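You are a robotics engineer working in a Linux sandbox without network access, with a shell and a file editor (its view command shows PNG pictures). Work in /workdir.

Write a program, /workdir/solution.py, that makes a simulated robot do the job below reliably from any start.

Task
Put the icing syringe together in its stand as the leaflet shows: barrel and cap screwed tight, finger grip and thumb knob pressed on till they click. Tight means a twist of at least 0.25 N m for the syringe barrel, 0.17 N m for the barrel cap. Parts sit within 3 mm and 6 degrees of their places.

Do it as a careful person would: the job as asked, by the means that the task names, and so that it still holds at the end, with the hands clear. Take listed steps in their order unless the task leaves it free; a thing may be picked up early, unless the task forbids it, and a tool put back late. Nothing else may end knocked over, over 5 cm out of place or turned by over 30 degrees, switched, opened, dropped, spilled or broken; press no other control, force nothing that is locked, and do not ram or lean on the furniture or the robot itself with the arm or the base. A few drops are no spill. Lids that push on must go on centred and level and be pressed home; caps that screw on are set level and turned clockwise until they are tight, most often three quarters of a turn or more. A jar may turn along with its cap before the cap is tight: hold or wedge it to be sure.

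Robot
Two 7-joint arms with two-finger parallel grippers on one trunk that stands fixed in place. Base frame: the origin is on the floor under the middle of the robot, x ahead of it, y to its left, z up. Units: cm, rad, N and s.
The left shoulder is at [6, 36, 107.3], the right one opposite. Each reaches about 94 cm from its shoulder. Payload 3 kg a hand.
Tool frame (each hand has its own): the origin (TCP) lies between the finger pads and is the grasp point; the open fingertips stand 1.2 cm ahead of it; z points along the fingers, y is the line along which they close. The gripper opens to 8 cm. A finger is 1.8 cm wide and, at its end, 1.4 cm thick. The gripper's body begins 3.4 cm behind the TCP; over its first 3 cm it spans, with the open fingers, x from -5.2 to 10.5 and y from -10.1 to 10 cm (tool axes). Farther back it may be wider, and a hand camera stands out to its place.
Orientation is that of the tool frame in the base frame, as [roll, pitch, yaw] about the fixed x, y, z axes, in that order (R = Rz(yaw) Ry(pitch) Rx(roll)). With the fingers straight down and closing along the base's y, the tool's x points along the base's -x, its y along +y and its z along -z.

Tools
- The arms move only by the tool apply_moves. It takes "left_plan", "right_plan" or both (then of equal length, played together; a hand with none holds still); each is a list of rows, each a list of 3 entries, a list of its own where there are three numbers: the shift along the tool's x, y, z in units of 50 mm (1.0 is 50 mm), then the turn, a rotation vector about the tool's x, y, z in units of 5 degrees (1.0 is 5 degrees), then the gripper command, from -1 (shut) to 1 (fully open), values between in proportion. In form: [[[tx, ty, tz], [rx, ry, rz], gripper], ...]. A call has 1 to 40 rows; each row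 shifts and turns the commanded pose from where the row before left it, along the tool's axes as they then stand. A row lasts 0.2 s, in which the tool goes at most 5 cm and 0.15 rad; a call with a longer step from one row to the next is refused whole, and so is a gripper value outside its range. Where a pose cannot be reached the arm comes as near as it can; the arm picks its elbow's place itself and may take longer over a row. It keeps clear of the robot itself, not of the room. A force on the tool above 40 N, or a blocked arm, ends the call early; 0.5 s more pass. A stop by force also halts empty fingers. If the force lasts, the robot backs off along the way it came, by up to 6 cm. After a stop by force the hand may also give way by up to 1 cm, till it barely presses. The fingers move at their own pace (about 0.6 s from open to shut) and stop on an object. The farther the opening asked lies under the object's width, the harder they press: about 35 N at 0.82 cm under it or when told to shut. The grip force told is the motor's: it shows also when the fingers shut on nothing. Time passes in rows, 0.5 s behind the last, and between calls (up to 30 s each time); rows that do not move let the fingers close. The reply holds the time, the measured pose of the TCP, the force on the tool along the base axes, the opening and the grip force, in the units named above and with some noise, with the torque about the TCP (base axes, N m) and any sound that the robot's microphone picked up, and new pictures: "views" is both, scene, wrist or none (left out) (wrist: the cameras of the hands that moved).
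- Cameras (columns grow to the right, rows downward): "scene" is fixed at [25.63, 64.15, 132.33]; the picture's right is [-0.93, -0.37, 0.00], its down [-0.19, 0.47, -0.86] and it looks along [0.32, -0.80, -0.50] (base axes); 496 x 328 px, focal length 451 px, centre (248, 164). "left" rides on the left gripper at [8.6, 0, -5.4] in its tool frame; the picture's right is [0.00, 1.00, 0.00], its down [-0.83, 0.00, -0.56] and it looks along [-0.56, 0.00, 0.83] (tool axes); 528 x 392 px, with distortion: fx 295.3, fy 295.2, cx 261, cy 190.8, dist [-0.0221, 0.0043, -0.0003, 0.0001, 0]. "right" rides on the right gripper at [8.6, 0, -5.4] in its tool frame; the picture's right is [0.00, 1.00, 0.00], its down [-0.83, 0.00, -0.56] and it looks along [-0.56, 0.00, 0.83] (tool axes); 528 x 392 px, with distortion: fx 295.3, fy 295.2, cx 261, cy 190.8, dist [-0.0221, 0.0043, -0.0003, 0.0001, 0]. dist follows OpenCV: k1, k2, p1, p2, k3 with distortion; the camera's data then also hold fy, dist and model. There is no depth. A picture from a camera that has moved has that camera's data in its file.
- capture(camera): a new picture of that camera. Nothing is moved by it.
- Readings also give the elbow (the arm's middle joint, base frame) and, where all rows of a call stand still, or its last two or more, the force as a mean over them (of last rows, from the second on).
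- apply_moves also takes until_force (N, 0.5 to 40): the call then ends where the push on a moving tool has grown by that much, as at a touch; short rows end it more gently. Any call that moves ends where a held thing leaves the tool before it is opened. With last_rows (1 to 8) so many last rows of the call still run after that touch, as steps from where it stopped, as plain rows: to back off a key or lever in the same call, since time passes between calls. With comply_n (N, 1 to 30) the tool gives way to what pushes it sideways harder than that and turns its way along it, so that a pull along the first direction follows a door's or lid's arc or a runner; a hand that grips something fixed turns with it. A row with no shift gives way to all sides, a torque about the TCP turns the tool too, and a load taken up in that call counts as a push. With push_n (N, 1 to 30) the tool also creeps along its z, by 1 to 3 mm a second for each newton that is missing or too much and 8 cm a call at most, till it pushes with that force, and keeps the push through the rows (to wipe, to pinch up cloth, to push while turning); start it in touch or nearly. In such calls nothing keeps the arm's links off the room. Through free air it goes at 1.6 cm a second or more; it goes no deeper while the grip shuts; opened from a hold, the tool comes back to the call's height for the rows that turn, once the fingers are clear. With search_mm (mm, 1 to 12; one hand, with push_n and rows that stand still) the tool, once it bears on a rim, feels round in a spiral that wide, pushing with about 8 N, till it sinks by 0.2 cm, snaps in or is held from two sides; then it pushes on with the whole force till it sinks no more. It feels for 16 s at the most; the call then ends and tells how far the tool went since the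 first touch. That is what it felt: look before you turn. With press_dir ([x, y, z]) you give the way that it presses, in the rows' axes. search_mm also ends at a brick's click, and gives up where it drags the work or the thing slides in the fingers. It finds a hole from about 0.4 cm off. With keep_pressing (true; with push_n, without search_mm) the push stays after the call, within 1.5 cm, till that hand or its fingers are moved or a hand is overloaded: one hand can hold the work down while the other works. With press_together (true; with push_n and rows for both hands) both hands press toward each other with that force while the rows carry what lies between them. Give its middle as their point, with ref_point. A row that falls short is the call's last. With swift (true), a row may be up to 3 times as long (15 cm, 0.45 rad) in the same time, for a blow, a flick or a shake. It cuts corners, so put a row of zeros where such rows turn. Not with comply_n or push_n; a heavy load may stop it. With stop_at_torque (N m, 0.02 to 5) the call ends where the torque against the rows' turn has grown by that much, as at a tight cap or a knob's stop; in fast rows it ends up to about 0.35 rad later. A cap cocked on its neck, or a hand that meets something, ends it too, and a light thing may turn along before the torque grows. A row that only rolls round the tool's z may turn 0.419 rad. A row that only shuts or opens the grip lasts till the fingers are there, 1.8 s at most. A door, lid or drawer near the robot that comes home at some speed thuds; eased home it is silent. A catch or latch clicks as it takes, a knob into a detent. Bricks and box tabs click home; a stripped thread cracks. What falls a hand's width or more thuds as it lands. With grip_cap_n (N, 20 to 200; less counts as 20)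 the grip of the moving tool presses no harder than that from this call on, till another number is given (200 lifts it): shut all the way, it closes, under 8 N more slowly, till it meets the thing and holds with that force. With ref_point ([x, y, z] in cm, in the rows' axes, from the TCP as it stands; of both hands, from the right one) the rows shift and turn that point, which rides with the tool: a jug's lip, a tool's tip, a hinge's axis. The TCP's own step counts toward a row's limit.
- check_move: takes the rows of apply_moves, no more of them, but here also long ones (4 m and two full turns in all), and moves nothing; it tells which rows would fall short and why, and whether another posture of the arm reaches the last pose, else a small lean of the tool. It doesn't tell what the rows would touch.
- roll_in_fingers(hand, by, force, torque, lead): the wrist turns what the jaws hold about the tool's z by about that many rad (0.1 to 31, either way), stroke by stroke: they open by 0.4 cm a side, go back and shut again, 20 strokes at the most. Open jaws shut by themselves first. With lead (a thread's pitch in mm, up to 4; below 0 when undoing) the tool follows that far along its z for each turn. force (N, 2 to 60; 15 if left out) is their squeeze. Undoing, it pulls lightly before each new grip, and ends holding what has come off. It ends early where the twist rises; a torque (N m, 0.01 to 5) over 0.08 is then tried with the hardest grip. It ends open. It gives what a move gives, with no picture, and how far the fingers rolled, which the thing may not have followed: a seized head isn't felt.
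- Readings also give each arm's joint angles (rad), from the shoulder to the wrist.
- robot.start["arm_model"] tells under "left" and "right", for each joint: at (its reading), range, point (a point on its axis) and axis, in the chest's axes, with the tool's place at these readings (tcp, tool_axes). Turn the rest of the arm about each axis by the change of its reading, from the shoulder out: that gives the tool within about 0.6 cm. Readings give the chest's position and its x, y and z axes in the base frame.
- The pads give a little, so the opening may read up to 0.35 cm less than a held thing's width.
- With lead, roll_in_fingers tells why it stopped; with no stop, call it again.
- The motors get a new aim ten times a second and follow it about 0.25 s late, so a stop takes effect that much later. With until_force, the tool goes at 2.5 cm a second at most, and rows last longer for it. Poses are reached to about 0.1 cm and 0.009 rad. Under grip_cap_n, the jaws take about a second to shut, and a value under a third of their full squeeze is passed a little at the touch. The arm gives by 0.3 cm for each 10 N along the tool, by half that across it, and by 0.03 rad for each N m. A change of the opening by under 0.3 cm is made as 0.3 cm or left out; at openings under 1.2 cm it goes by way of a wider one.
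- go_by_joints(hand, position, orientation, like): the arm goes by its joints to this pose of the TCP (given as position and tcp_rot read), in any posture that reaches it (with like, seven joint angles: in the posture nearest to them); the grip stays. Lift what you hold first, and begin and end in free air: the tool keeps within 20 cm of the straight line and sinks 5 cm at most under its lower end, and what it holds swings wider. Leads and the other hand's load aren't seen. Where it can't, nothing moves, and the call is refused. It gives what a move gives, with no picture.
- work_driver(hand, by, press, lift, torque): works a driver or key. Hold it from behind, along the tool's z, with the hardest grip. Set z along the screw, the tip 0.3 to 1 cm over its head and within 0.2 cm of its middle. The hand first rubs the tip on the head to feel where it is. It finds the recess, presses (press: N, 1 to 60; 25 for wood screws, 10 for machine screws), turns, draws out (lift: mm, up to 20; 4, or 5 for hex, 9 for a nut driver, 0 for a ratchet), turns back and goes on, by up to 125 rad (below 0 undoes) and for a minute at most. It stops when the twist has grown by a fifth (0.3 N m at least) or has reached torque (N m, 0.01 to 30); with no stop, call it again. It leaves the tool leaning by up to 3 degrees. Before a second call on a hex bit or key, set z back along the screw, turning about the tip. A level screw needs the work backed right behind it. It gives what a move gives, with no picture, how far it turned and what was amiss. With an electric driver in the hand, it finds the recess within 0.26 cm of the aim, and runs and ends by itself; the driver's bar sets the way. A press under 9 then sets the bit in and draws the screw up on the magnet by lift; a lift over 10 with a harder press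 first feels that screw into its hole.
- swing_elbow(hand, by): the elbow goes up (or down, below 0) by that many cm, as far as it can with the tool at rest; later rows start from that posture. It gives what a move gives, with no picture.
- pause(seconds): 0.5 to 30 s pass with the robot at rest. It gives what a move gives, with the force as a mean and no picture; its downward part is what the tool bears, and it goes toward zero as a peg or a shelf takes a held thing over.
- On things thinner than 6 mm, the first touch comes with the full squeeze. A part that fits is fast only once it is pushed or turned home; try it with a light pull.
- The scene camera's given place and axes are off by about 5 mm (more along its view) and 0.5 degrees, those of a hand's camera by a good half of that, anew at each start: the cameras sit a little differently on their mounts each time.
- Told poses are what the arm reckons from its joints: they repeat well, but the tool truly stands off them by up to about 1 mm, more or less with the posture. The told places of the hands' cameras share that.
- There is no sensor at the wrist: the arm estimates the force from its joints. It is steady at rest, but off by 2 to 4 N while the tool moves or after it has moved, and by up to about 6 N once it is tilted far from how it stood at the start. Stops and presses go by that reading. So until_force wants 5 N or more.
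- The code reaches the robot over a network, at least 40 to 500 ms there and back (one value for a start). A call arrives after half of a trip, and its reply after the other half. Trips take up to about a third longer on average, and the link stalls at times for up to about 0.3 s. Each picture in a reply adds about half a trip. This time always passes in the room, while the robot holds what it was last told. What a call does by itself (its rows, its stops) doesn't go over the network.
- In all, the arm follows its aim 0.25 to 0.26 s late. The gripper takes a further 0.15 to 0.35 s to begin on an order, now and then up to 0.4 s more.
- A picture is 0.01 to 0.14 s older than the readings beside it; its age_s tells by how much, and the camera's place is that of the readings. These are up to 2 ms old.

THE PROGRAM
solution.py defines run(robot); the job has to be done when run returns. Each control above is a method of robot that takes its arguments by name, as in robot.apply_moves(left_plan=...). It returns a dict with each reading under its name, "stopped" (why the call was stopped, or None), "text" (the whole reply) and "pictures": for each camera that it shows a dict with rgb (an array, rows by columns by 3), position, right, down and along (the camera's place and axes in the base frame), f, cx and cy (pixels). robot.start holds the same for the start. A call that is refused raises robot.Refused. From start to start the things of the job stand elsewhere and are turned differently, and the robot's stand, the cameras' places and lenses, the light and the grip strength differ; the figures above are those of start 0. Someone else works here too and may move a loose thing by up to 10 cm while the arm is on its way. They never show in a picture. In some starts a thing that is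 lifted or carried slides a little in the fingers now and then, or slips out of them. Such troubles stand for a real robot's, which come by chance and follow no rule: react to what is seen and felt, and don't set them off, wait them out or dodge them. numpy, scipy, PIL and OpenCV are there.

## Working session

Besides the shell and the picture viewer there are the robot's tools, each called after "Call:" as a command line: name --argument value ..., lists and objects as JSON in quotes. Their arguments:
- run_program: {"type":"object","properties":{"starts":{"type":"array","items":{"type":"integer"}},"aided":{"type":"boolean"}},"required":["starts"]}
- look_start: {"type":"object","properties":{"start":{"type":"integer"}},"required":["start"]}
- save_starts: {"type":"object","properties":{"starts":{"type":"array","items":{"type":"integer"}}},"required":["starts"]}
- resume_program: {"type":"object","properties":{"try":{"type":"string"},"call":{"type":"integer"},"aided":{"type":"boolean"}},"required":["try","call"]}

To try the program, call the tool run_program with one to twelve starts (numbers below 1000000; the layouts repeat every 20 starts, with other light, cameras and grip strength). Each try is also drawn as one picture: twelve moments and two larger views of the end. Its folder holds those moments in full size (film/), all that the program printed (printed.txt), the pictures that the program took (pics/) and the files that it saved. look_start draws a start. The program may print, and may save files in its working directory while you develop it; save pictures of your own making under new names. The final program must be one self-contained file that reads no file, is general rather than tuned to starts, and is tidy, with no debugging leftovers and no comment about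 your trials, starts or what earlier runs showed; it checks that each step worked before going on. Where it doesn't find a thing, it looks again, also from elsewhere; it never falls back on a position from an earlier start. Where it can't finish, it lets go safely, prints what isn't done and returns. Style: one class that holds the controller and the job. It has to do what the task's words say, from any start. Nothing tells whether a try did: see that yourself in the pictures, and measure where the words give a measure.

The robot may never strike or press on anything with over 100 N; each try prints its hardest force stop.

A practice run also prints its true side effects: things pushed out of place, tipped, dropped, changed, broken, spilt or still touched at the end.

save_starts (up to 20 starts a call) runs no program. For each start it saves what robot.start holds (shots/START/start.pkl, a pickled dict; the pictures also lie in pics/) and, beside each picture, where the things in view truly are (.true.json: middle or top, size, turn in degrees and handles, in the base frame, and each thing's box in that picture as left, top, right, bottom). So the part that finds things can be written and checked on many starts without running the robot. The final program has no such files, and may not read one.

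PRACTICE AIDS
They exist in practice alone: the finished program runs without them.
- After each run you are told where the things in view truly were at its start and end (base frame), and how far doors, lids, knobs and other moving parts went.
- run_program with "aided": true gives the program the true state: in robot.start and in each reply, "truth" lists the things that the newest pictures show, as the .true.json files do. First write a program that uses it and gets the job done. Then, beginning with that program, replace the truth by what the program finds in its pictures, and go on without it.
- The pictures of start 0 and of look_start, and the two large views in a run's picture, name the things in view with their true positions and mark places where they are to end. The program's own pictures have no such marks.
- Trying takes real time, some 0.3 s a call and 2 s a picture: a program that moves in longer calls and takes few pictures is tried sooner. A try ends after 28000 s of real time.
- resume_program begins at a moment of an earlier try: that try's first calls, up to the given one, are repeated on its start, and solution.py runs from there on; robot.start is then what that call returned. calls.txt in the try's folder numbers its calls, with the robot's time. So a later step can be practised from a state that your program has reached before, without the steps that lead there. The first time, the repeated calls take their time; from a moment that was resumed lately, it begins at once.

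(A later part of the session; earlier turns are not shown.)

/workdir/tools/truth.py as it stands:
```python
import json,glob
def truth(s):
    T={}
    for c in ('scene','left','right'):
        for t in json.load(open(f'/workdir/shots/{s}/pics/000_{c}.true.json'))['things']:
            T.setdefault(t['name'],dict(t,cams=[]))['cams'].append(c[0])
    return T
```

```bash
cd /workdir; python3 - <<'E'
import sys,pickle; sys.path.insert(0,'tools')
from truth import truth
for s in range(10,20):
    d=pickle.load(open(f'shots/{s}/start.pkl','rb'))
    print('---',s,d['left_position'],d['right_position'],d['pictures']['scene']['position'],d['pictures']['left']['f'])
    for n,t in truth(s).items():
        if 'size' not in t: print(t); continue
        print('   %-16s'%n,t['centre'],t['yaw'],t['tilt'],''.join(t['cams']))
E
```

```text
--- 10 [58.8, 23.96, 99.05] [65.32, -24.32, 109.4] [ 16.61 -75.88 175.56] 295.3
   syringe stand    [59.7, 2.3, 77.2] -88.0 0 slr
   nozzle ring      [48.1, -5.3, 75.1] -53.0 0 slr
   star nozzle      [65.9, -10.1, 76.8] -86.0 0 slr
   silicone seal    [58.8, 27.1, 78.4] -87.0 0 slr
   syringe plunger  [56.4, -10.3, 80.7] 36.0 0 slr
   syringe barrel   [59.8, -22.0, 76.0] -100.0 90 slr
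   barrel cap       [45.5, 5.1, 75.4] 165.0 0 slr
   finger grip      [49.9, 27.8, 75.3] -112.0 0 slr
   thumb knob       [48.6, 13.2, 74.9] 132.0 0 slr
   nozzle holder    [59.0, 23.5, 76.2] -87.0 0 slr
{'name': 'light switch rocker', 'centre': [83.5, -15.0, 124.3], 'handles': [[83.6, -15.0, 122.3]], 'moves': 'turns', 'axis': [0.0, -1.0, 0.0], 'pivot': [83.6, -15.0, 124.3], 'now': 7.0, 'shut_open': [-7.0, 7.0], 'box': [358, 26, 375, 57], 'cams': ['s', 'l', 'r']}
   roller cage      [54.5, 43.4, 74.9] -72.0 0 slr
   syringe leaflet  [76.9, 2.0, 88.3] -90.0 0 slr
   turntable leaflet [76.8, 57.5, 88.3] -90.0 0 slr
--- 11 [63.85, 23.59, 105.04] [47.06, -23.67, 101.59] [ 24.01  66.77 131.63] 295.3
   syringe stand    [61.2, 2.1, 77.2] -98.0 0 slr
   nozzle ring      [48.7, -2.4, 75.1] 63.0 0 slr
   star nozzle      [50.3, 26.7, 76.8] 46.0 0 slr
   silicone seal    [59.5, 26.9, 78.4] -93.0 0 slr
   syringe plunger  [62.8, -16.9, 80.7] 92.0 0 slr
   syringe barrel   [46.2, -19.1, 76.0] -2.0 90 slr
   barrel cap       [49.5, -11.3, 75.4] -7.0 0 slr
   finger grip      [46.8, 7.8, 75.3] -107.0 0 slr
   thumb knob       [56.6, -22.2, 74.9] 98.0 0 slr
   nozzle holder    [59.3, 23.3, 76.2] -93.0 0 slr
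   syringe leaflet  [77.0, 0.9, 88.3] -90.0 0 slr
   roller cage      [54.5, 43.4, 74.9] -72.0 0 slr
   turntable leaflet [76.8, 57.5, 88.3] -90.0 0 slr
--- 12 [58.62, 34.64, 106.23] [54.02, -12.94, 98.9] [ 22.33  71.31 135.69] 295.3
   syringe stand    [55.6, 8.4, 77.2] -79.0 0 slr
   nozzle ring      [43.7, 13.3, 75.1] -156.0 0 slr
   star nozzle      [51.1, -4.7, 76.8] 145.0 0 slr
   silicone seal    [57.3, 28.0, 78.4] -100.0 0 slr
   syringe plunger  [56.1, -13.9, 80.7] -165.0 0 slr
   syringe barrel   [42.6, -11.6, 76.0] -103.0 90 slr
   barrel cap       [44.5, 4.3, 75.4] 88.0 0 slr
   finger grip      [41.9, 28.7, 75.3] -5.0 0 slr
   thumb knob       [38.1, 22.1, 74.9] -54.0 0 slr
   syringe leaflet  [71.6, 3.3, 88.3] -91.0 0 slr
   nozzle holder    [56.7, 24.4, 76.2] -100.0 0 slr
   roller cage      [49.5, 48.4, 74.9] -72.0 0 slr
   turntable leaflet [71.8, 62.5, 88.3] -90.0 0 slr
--- 13 [53.56, 14.25, 108.61] [47.64, -37.49, 107.58] [  7.25  80.23 165.84] 295.3
   syringe stand    [37.2, 3.1, 77.2] -82.0 0 slr
   nozzle ring      [52.6, -8.4, 75.1] -32.0 0 slr
   star nozzle      [49.7, 22.8, 76.8] 10.0 0 slr
   silicone seal    [52.4, 13.9, 78.4] -91.0 0 slr
   syringe plunger  [51.3, -29.4, 80.7] -149.0 0 slr
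   syringe barrel   [39.5, -13.5, 76.0] -67.0 90 slr
   barrel cap       [37.7, -26.2, 75.4] 170.0 0 slr
   finger grip      [41.7, 21.5, 75.3] 124.0 0 slr
   thumb knob       [48.5, -21.3, 74.9] -57.0 0 slr
   syringe leaflet  [66.7, -3.2, 88.3] -91.0 0 slr
   nozzle holder    [52.4, 10.3, 76.2] -91.0 0 slr
   roller cage      [44.5, 38.4, 74.9] -72.0 0 slr
--- 14 [52.12, 38.27, 105.16] [63.69, -20.31, 103.7] [  2.23  67.99 143.57] 295.3
   syringe stand    [51.2, 12.7, 77.2] -86.0 0 slr
   nozzle ring      [67.9, 40.0, 75.1] -164.0 0 slr
   star nozzle      [41.1, 28.9, 76.8] 103.0 0 slr
   silicone seal    [53.3, 35.1, 78.4] -120.0 0 slr
   syringe plunger  [58.7, -10.1, 80.7] -40.0 0 slr
   syringe barrel   [49.7, -8.6, 76.0] 89.0 90 slr
   barrel cap       [45.8, 2.1, 75.4] -88.0 0 slr
   finger grip      [39.2, 12.8, 75.3] 47.0 0 slr
   thumb knob       [39.7, 5.4, 74.9] 148.0 0 slr
   nozzle holder    [51.5, 32.0, 76.2] -120.0 0 slr
   roller cage      [49.5, 53.4, 74.9] -72.0 0 slr
   syringe leaflet  [70.9, 10.5, 88.3] -91.0 0 slr
   turntable leaflet [71.9, 67.5, 88.3] -90.0 0 slr
--- 15 [56.0, 18.78, 108.35] [55.93, -37.09, 106.38] [  0.53  26.34 160.09] 295.3
   syringe stand    [49.0, -8.0, 77.2] -90.0 0 slr
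   nozzle ring      [53.6, -18.7, 75.1] 175.0 0 slr
   silicone seal    [47.0, 11.9, 78.4] -87.0 0 slr
   syringe plunger  [43.8, -26.0, 80.7] -1.0 0 slr
   syringe barrel   [54.4, 9.0, 76.0] 94.0 90 slr
   barrel cap       [36.0, -23.0, 75.4] -101.0 0 slr
   finger grip      [35.4, -12.5, 75.3] 87.0 0 slr
   thumb knob       [36.5, 8.1, 74.9] -52.0 0 slr
   nozzle holder    [47.1, 8.3, 76.2] -87.0 0 slr
   syringe leaflet  [66.9, -8.0, 88.3] -90.0 0 slr
   roller cage      [44.5, 33.4, 74.9] -72.0 0 slr
   turntable leaflet [66.8, 47.5, 88.3] -90.0 0 slr
--- 16 [56.91, 24.58, 109.5] [49.64, -19.42, 106.57] [ 17.86  71.12 137.88] 295.3
   syringe stand    [55.1, 12.5, 77.2] 163.0 0 slr
   nozzle ring      [45.5, 32.8, 75.1] 84.0 0 slr
   star nozzle      [42.4, 12.6, 76.8] 167.0 0 slr
   silicone seal    [59.1, 34.8, 78.4] -100.0 0 slr
   syringe plunger  [45.7, -13.6, 80.7] 150.0 0 slr
   syringe barrel   [44.9, -6.5, 76.0] 47.0 90 slr
   barrel cap       [42.7, 3.9, 75.4] 86.0 0 slr
   finger grip      [55.5, -2.7, 75.3] -134.0 0 slr
   thumb knob       [58.5, -10.2, 74.9] 121.0 0 slr
   syringe leaflet  [71.5, 15.9, 88.3] -90.0 0 slr
   nozzle holder    [58.4, 31.2, 76.2] -100.0 0 slr
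--- 17 [50.91, 35.58, 105.35] [59.92, -21.91, 100.25] [ -1.79  63.71 144.17] 295.3
   syringe stand    [55.8, 7.5, 77.2] 82.0 0 slr
   nozzle ring      [64.0, 41.8, 75.1] -104.0 0 slr
   star nozzle      [44.8, 28.1, 76.8] 118.0 0 slr
   silicone seal    [55.2, 28.3, 78.4] -72.0 0 slr
   syringe plunger  [44.1, 4.8, 80.7] 95.0 0 slr
   syringe barrel   [44.4, 20.0, 76.0] 158.0 90 slr
   barrel cap       [44.0, -4.0, 75.4] 78.0 0 slr
   finger grip      [38.7, 10.3, 75.3] 82.0 0 slr
   thumb knob       [40.4, -11.8, 74.9] -50.0 0 slr
   nozzle holder    [56.2, 24.9, 76.2] -72.0 0 slr
   roller cage      [49.5, 53.4, 74.9] -72.0 0 slr
   syringe leaflet  [71.9, 12.0, 88.3] -90.0 0 slr
   bronze bush      [42.0, 62.5, 74.9] -90.0 0 slr
   turntable leaflet [71.8, 67.5, 88.3] -90.0 0 slr
--- 18 [67.17, 14.31, 102.74] [46.15, -32.45, 99.22] [ 22.28  56.19 138.04] 295.3
   syringe stand    [58.9, -7.9, 77.2] 79.0 0 slr
   nozzle ring      [49.7, 18.5, 75.1] 173.0 0 slr
   star nozzle      [59.4, -19.3, 76.8] 140.0 0 slr
   silicone seal    [60.7, 11.7, 78.4] -81.0 0 slr
   syringe plunger  [52.5, 11.1, 80.7] -50.0 0 slr
   syringe barrel   [61.1, -26.3, 76.0] 4.0 90 slr
   barrel cap       [46.3, -12.9, 75.4] -162.0 0 slr
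   finger grip      [45.3, 4.5, 75.3] -81.0 0 slr
   thumb knob       [50.7, -22.1, 74.9] 107.0 0 slr
   nozzle holder    [61.2, 8.2, 76.2] -81.0 0 slr
   syringe leaflet  [75.8, -8.3, 88.3] -90.0 0 slr
   roller cage      [54.5, 33.4, 74.9] -72.0 0 slr
   turntable leaflet [76.8, 47.5, 88.3] -90.0 0 slr
--- 19 [48.36, 3.81, 102.64] [47.85, -41.65, 108.38] [ -2.38 -69.72 131.2 ] 295.3
   syringe stand    [50.1, -13.9, 77.2] 2.0 0 slr
   nozzle ring      [41.2, -1.9, 75.1] 113.0 0 slr
   star nozzle      [54.1, -0.7, 76.8] 119.0 0 slr
   silicone seal    [56.9, 15.0, 78.4] -101.0 0 slr
   syringe plunger  [39.9, -8.7, 80.7] -173.0 0 slr
   syringe barrel   [52.4, -24.9, 76.0] -18.0 90 slr
   barrel cap       [58.7, -32.2, 75.4] -94.0 0 slr
   finger grip      [46.2, 12.6, 75.3] 137.0 0 slr
   thumb knob       [49.9, -33.8, 74.9] 128.0 0 slr
   nozzle holder    [56.2, 11.5, 76.2] -101.0 0 slr
   syringe leaflet  [71.4, -7.4, 88.3] -90.0 0 slr
   roller cage      [49.5, 33.4, 74.9] -72.0 0 slr
```

View /workdir/view/s0.png

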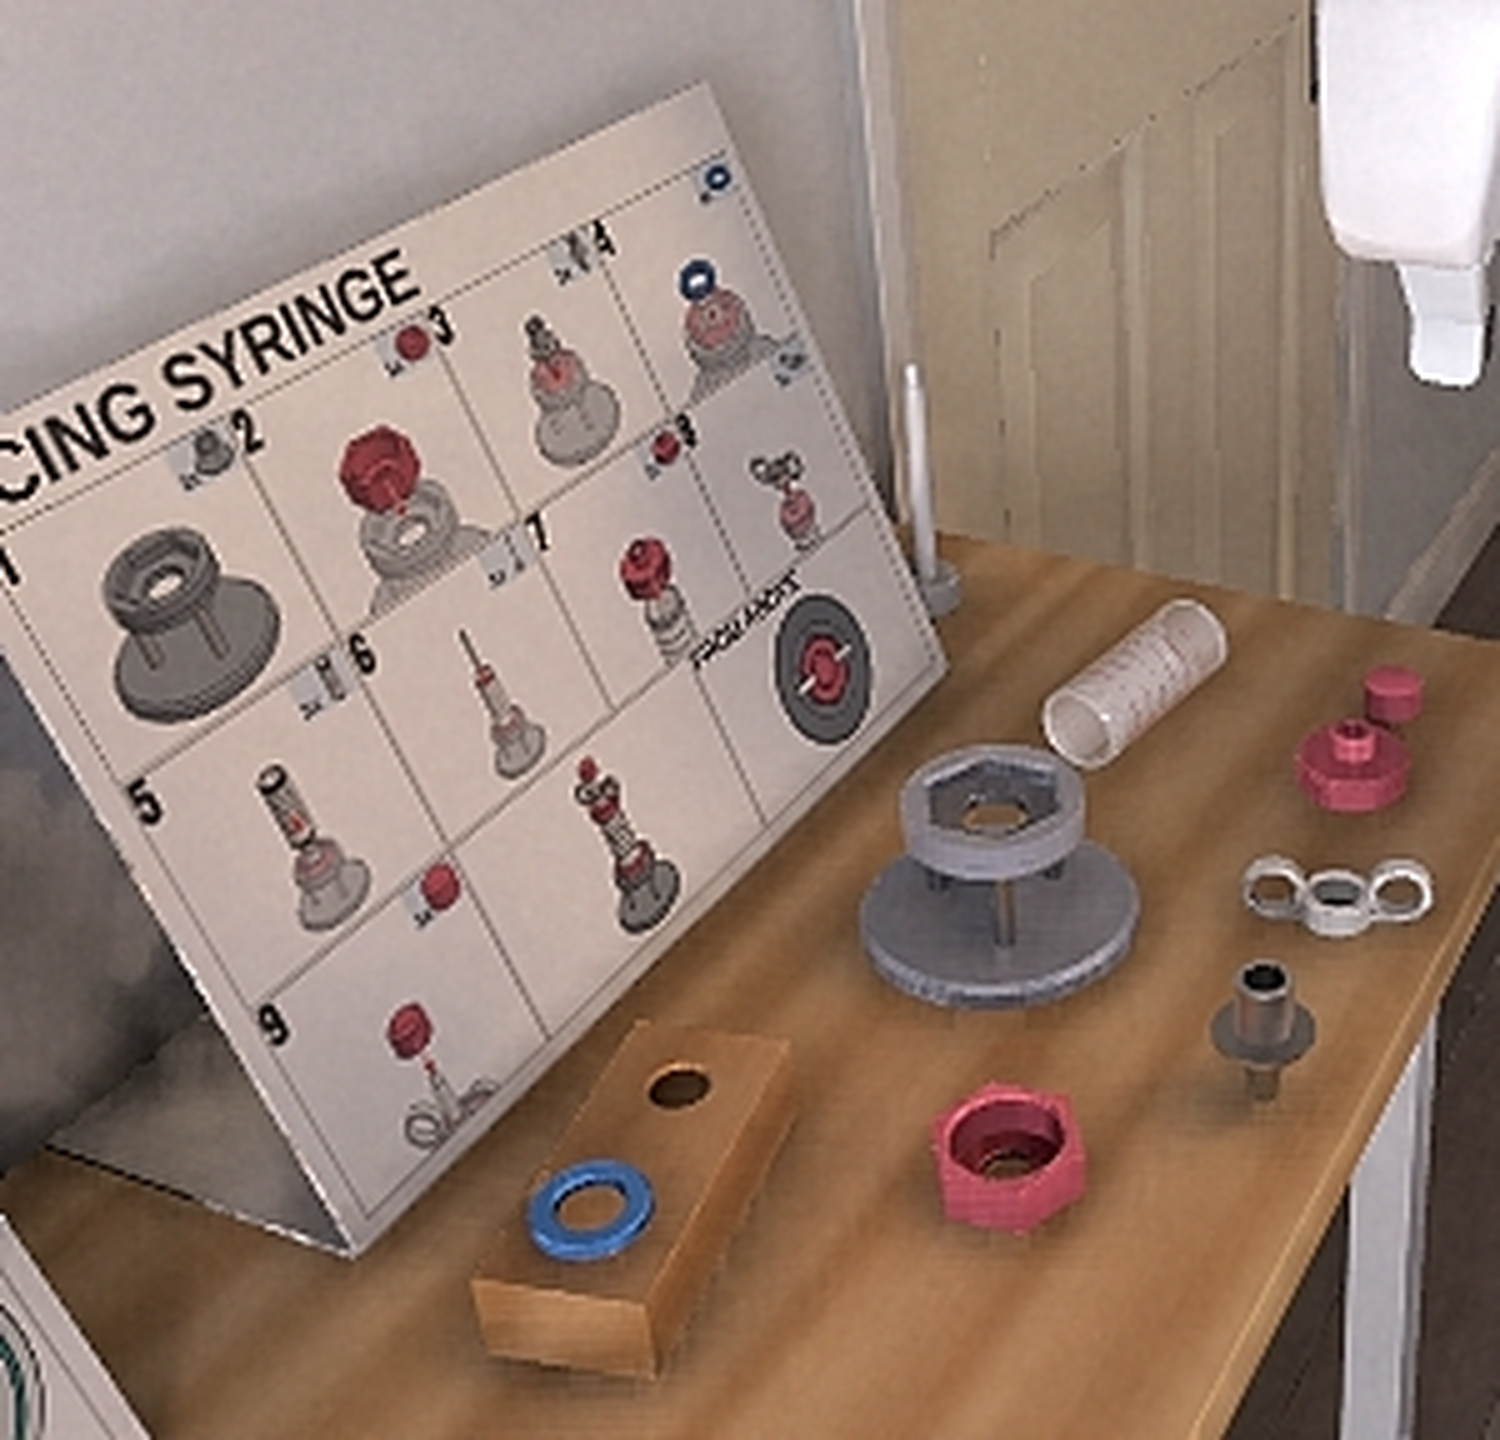

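View /workdir/view/starts0.png

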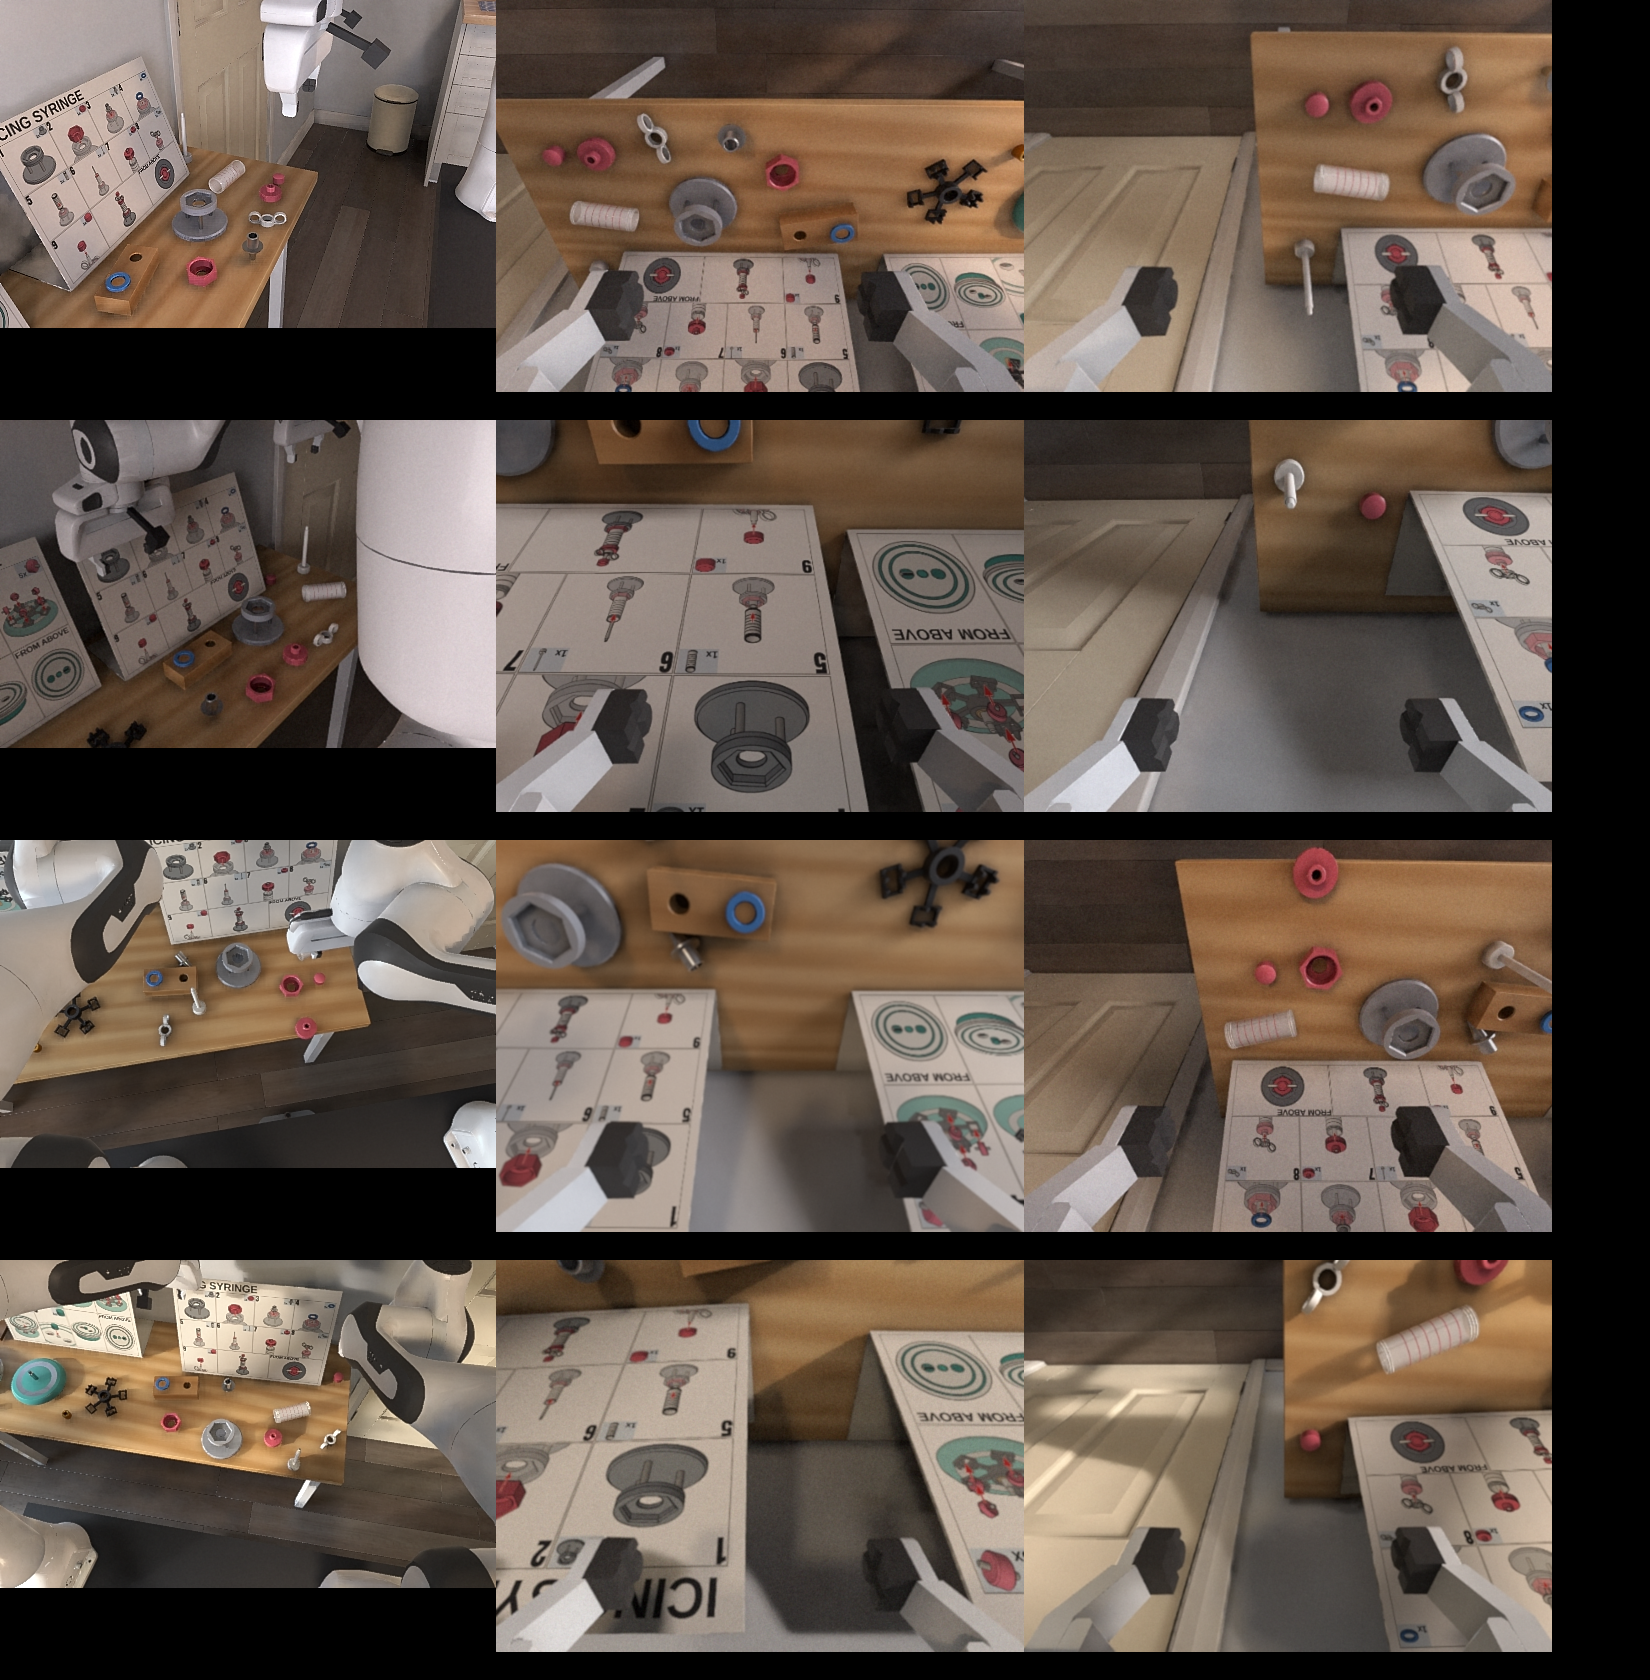

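View /workdir/view/starts4.png

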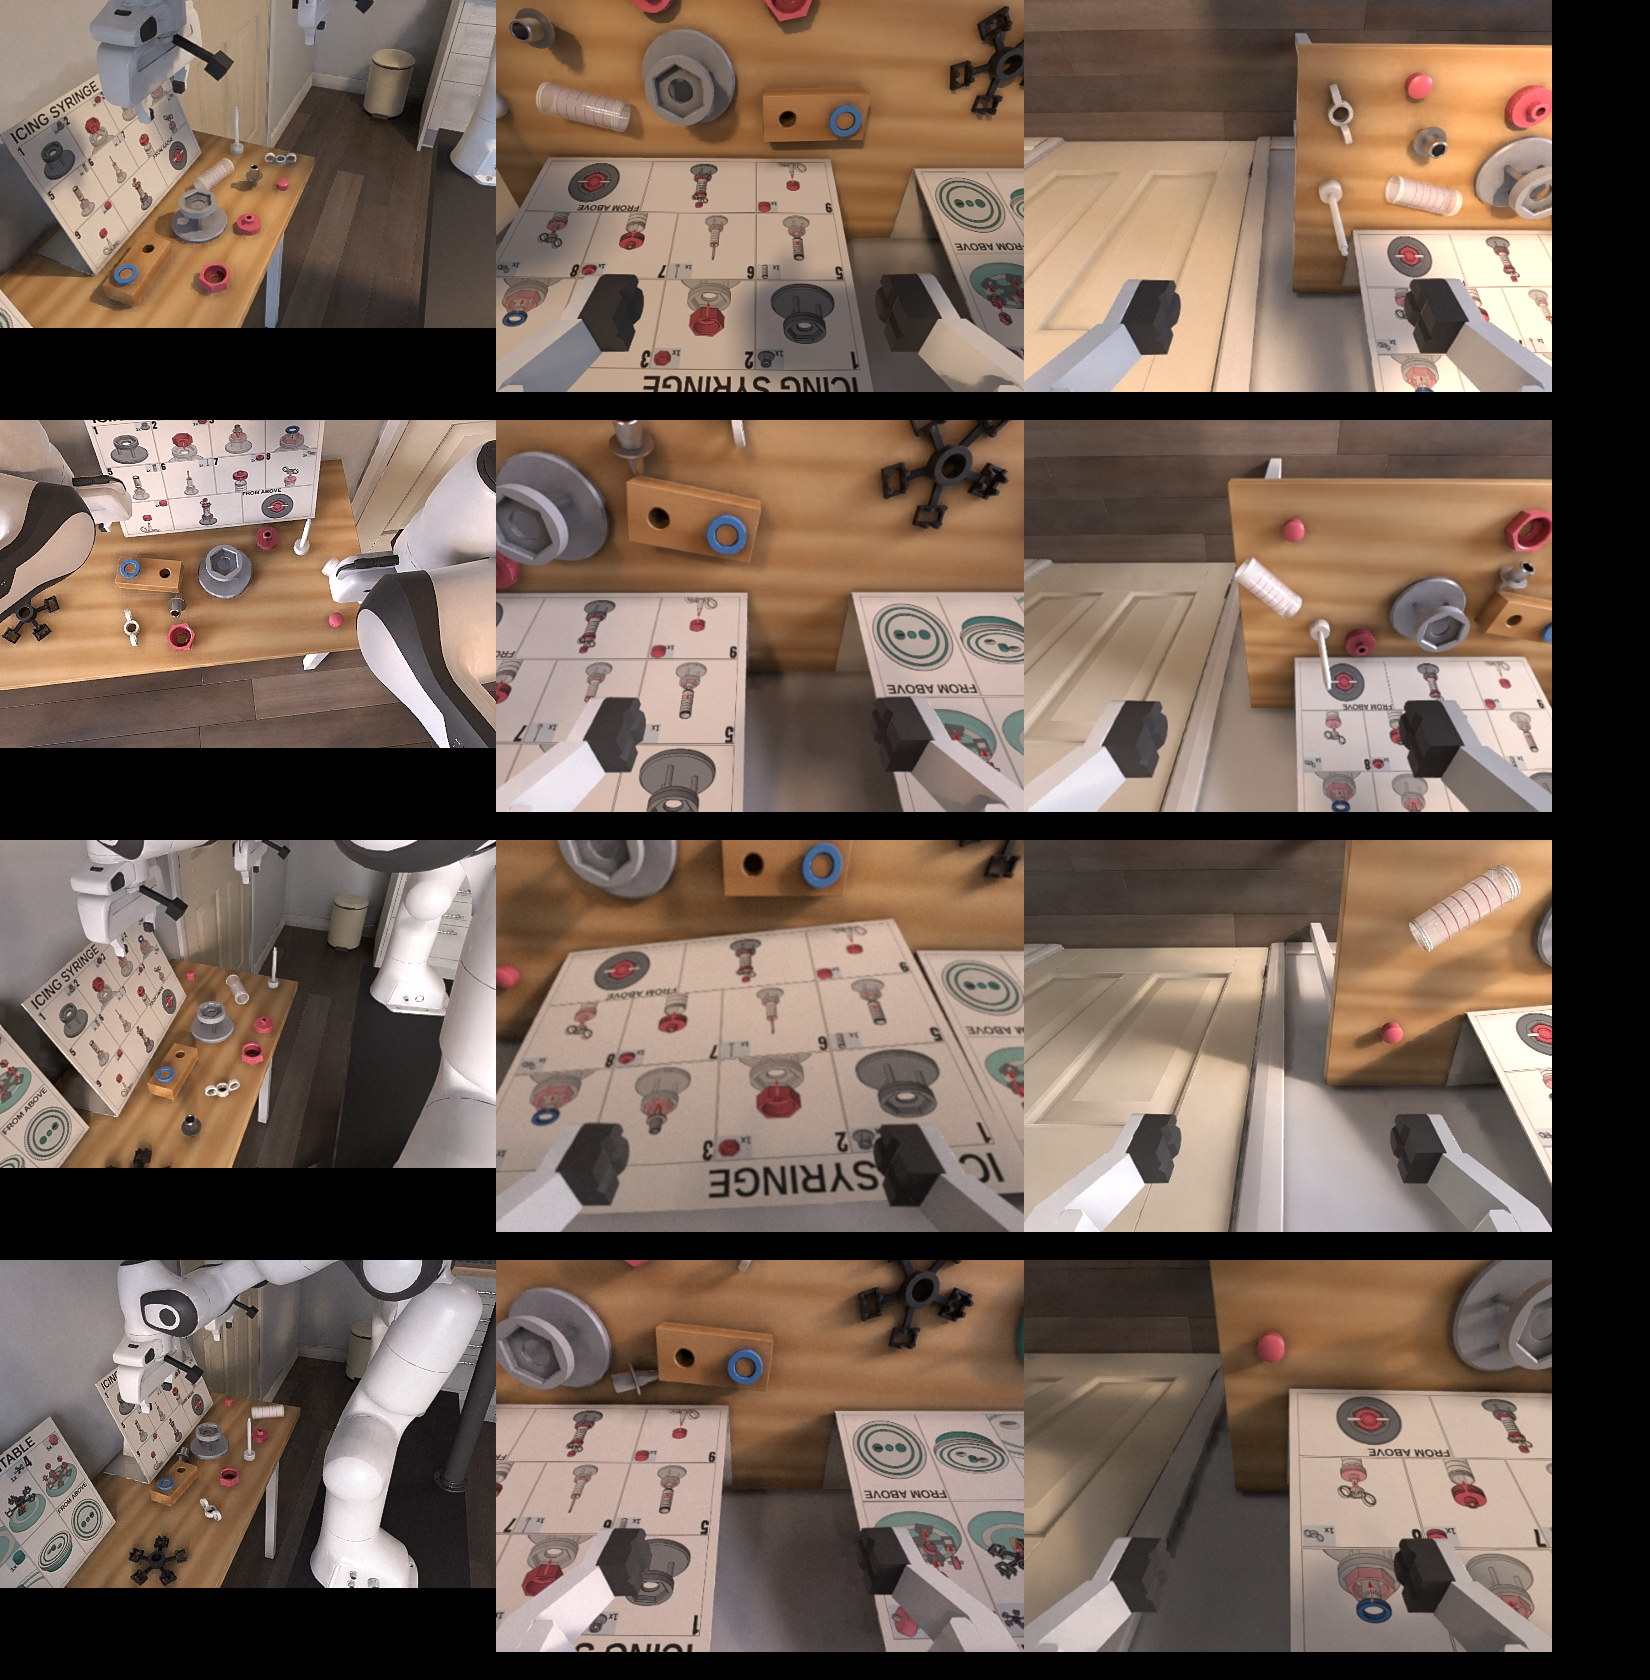

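View /workdir/view/starts12.png

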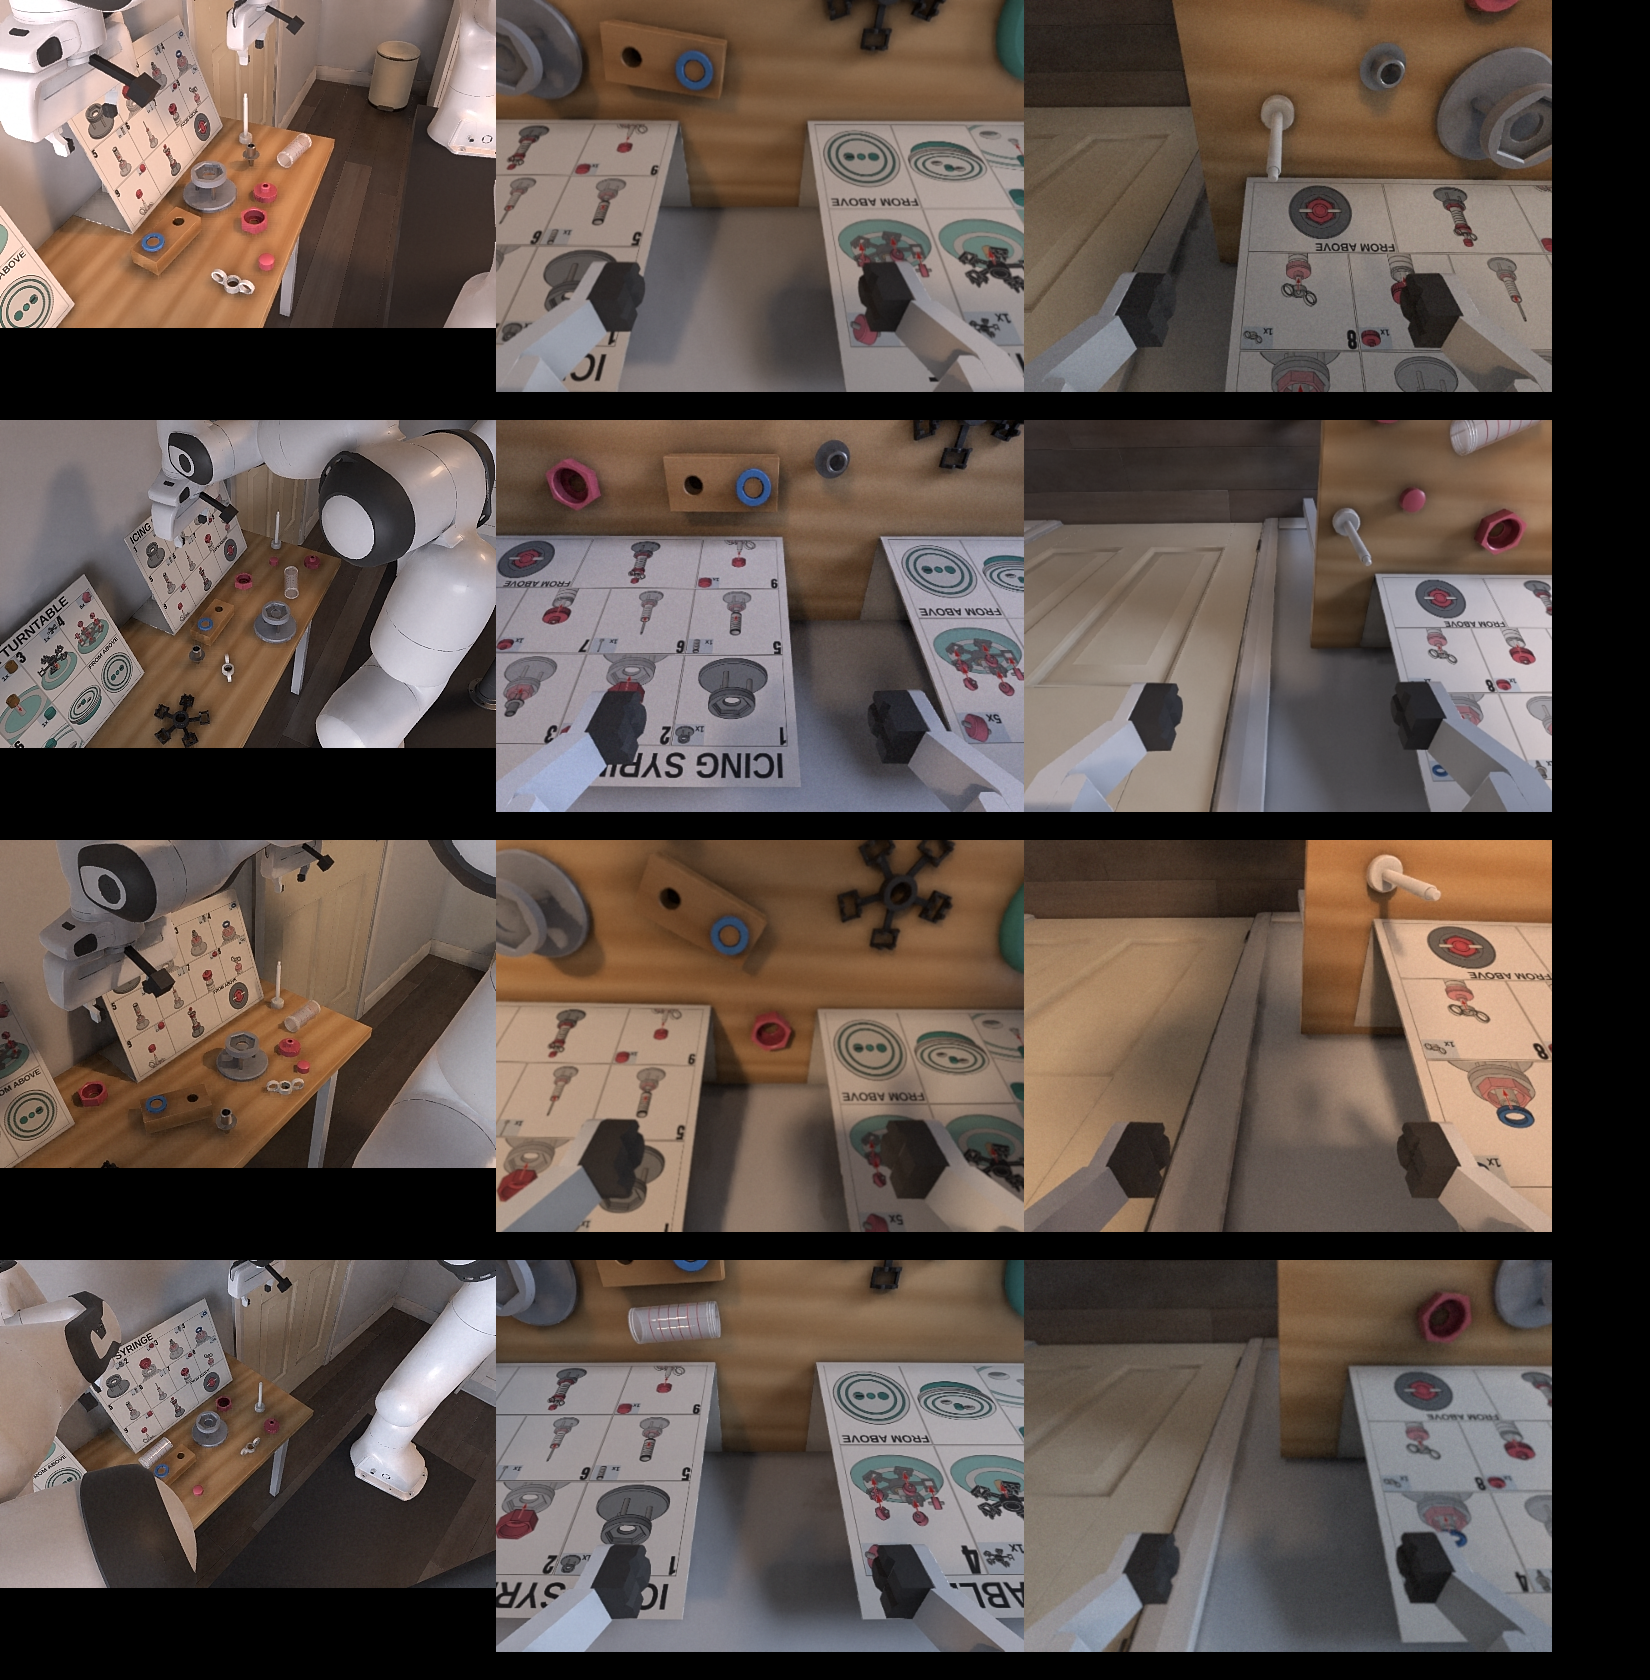

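Call:
look_start --start 15

```text
time: 0.0
left_position: [56.0, 18.78, 108.35]
left_tcp_rot: [3.142, 0.0, -3.141]
left_wrist_force: [0.0, 0.0, 0.0]
left_wrist_torque: [0.0, 0.0, 0.0]
left_opening: 8.0
left_gripper_force: 0.1
left_joint angles: [0.241, -0.065, 0.091, 2.112, 0.007, 1.094, 0.326]
left_elbow: [11.79, 33.81, 139.41]
right_position: [55.93, -37.09, 106.38]
right_tcp_rot: [-3.141, 0.0, -3.14]
right_wrist_force: [0.0, 0.0, 0.0]
right_wrist_torque: [0.0, 0.0, 0.0]
right_opening: 8.0
right_gripper_force: 0.1
right_joint angles: [-0.035, -0.134, 0.012, 2.244, 0.002, 1.031, -0.024]
right_elbow: [9.99, -36.0, 139.7]
chest position: [-0.01, 0.0, 107.31]
chest axes: [[1.0, 0.0004, 0.0], [-0.0004, 1.0, 0.0], [0.0, 0.0, 1.0]]
pictures: runs/002_start15/pics/000_scene.png, runs/002_start15/pics/000_right.png, runs/002_start15/pics/000_left.png
```

```bash
cd /workdir; ls runs/* ; python3 - <<'E'
from PIL import Image
im=Image.open('runs/002_start15/pics/000_scene.png').resize((1488,984),Image.LANCZOS); im.save('view/a.png')
E
python3 -c "
import importlib
for m in ['torch','sklearn','skimage','numba','matplotlib','mujoco','jax','tensorflow','onnxruntime','cffi']:
    try: importlib.import_module(m); print(m,'yes')
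    except Exception as e: print(m,'no')
"; which gcc g++ cc clang
```

```text
pics
torch no
sklearn no
skimage no
numba no
matplotlib no
mujoco yes
jax no
tensorflow no
onnxruntime no
cffi no
which: no gcc in (/usr/local/sbin:/usr/local/bin:/usr/sbin:/usr/bin:/sbin:/bin)
which: no g++ in (/usr/local/sbin:/usr/local/bin:/usr/sbin:/usr/bin:/sbin:/bin)
which: no cc in (/usr/local/sbin:/usr/local/bin:/usr/sbin:/usr/bin:/sbin:/bin)
which: no clang in (/usr/local/sbin:/usr/local/bin:/usr/sbin:/usr/bin:/sbin:/bin)
```

View /workdir/view/a.png

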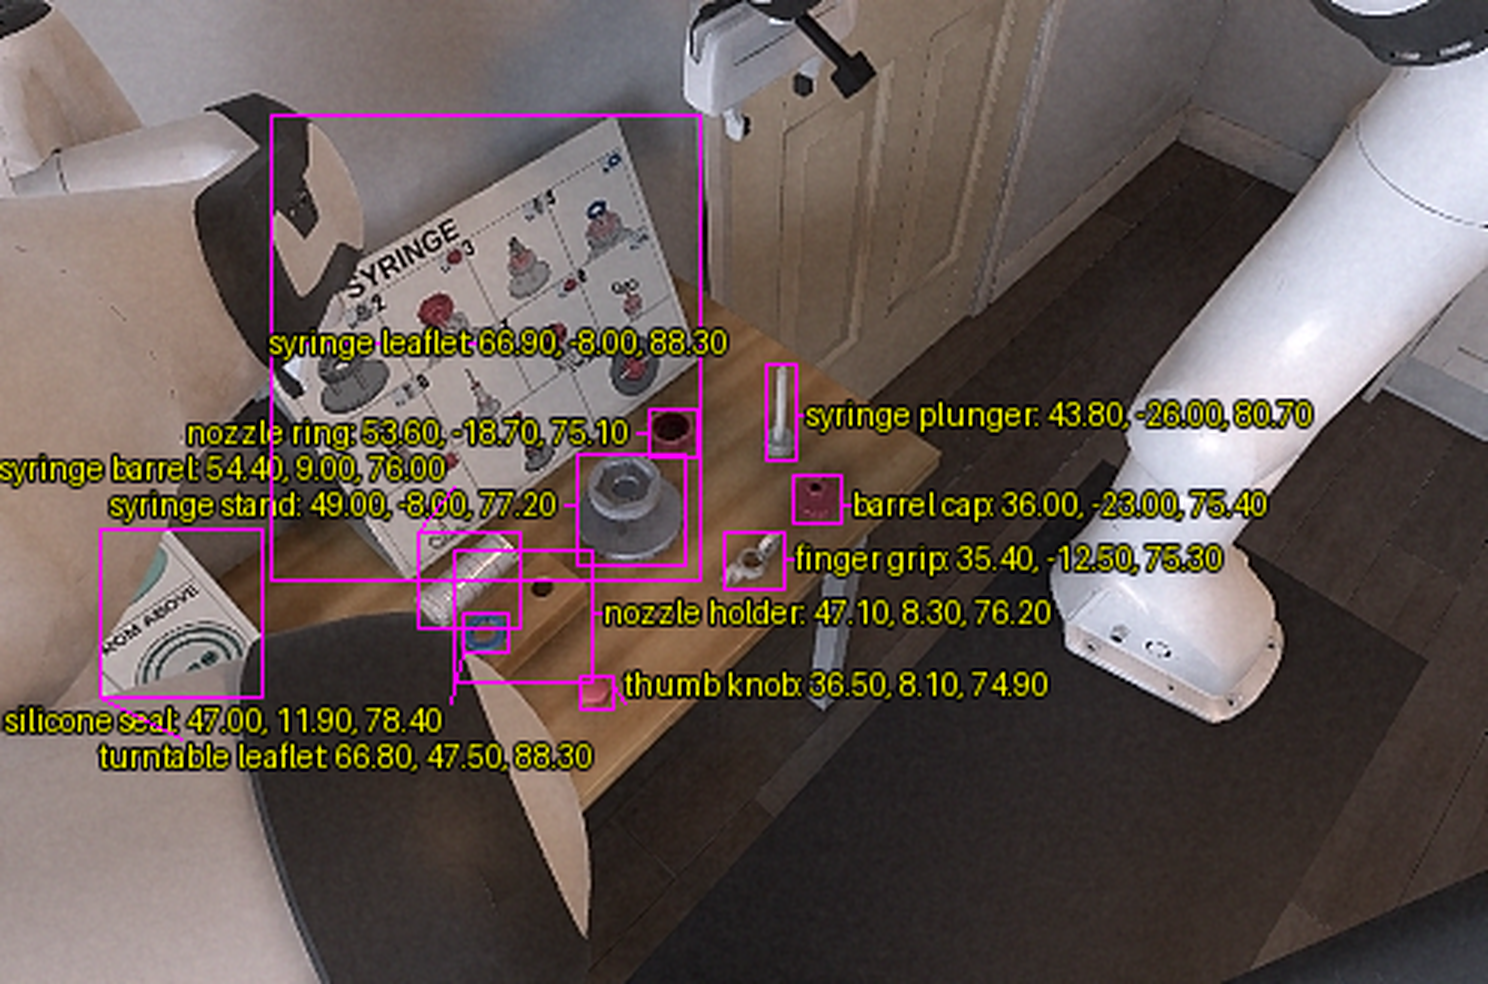

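```bash
cd /workdir; mkdir -p dev; cat > dev/base0.py <<'E'
import numpy as np, pickle, time, os
from scipy.spatial.transform import Rotation as Rot
def rotv(v): return Rot.from_rotvec(v).as_matrix()
def logm(R): return Rot.from_matrix(R).as_rotvec()
def down(yaw,tilt=0.0):
    "yaw 0: camera on robot side. tilt>0: fingers point forward (away from camera side)"
    return rotv([0,0,np.radians(yaw)])@rotv([0,-np.radians(tilt),0])@np.diag([-1.,1,-1])
class B:
    def __init__(s,robot):
        s.r=robot; s.last=robot.start; s.g={'left':1.,'right':1.}; s.shots=[]
        s.truth={t['name']:t for t in robot.start.get('truth',[])} if isinstance(robot.start.get('truth'),list) else robot.start.get('truth')
    def pose(s,h): return np.array(s.last[h+'_position']),Rot.from_euler('xyz',s.last[h+'_tcp_rot']).as_matrix()
    def rows(s,h,p,R,step=4.5,ang=0.14):
        p0,R0=s.pose(h); w=logm(R0.T@R); n=int(max(1,np.ceil(np.linalg.norm(p-p0)/step),np.ceil(np.linalg.norm(w)/ang)))
        return [[list((R0@rotv(w*i/n)).T@(p-p0)/n/5),list(np.degrees(w/n)/5),s.g[h]] for i in range(n)]
    def go(s,h,p,R=None,step=4.5,ang=0.14,**kw):
        p=np.array(p,float)
        if R is None: R=s.pose(h)[1]
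        rows=s.rows(h,p,R,step,ang)
        for i in range(0,len(rows),40):
            s.last=s.r.apply_moves(**{h+'_plan':rows[i:i+40]},**kw)
            if s.last['stopped']: print('STOP',s.last['stopped']); break
        q,Q=s.pose(h); print('go',h,np.round(p,2),'err',np.round(q-p,2),np.round(logm(Q@R.T),3),'t',s.last['time'],s.last[h+'_joint angles'],s.last[h+'_wrist_force'])
    def grip(s,h,g,n=1,**kw):
        s.g[h]=g; s.last=s.r.apply_moves(**{h+'_plan':[[[0,0,0],[0,0,0],g]]*n},**kw)
        print('grip',s.last[h+'_opening'],s.last[h+'_gripper_force'],s.last['time'])
    def snap(s,h,tag):
        r=s.r.capture(camera=h)
        for k in r:
            if k!='pictures': s.last[k]=r[k]
        s.shots.append(dict(tag=tag,cam=h,pic=r['pictures'][h],rd={k:v for k,v in r.items() if k not in('pictures',)}))
        return r
    def aim(s,h,target,dist,yaw,tilt):
        R=down(yaw,tilt); a=R@np.array([-.5624,0,.8269]); return np.array(target)-a*dist-R@np.array([8.6,0,-5.4]),R
    def save(s): pickle.dump(s.shots,open('shots.pkl','wb'))
E
cat dev/base0.py > solution.py; cat >> solution.py <<'E'
def run(robot):
    print(os.getcwd()); print([a for a in dir(robot) if not a.startswith('_')])
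    print(robot.start.get('truth'))
    b=B(robot)
    b.go('left',[40,35,110])
    b.go('right',[50,-20,110])
    # leaflet: front bottom edge x~72.5, normal tilted
    for z,x in ((95,83.2),(88,79.6),(81,76)):
        for y in (-13,-3,7,17) if z!=88 else (17,7,-3,-13):
            p,R=b.aim('right',[x,y,z],18,0,25 if z>85 else 10); b.go('right',p,R); r=b.snap('right',f'leaf{z}_{y}')
    print(r['text'])
    b.save()
E
```

```text
(no output)
```

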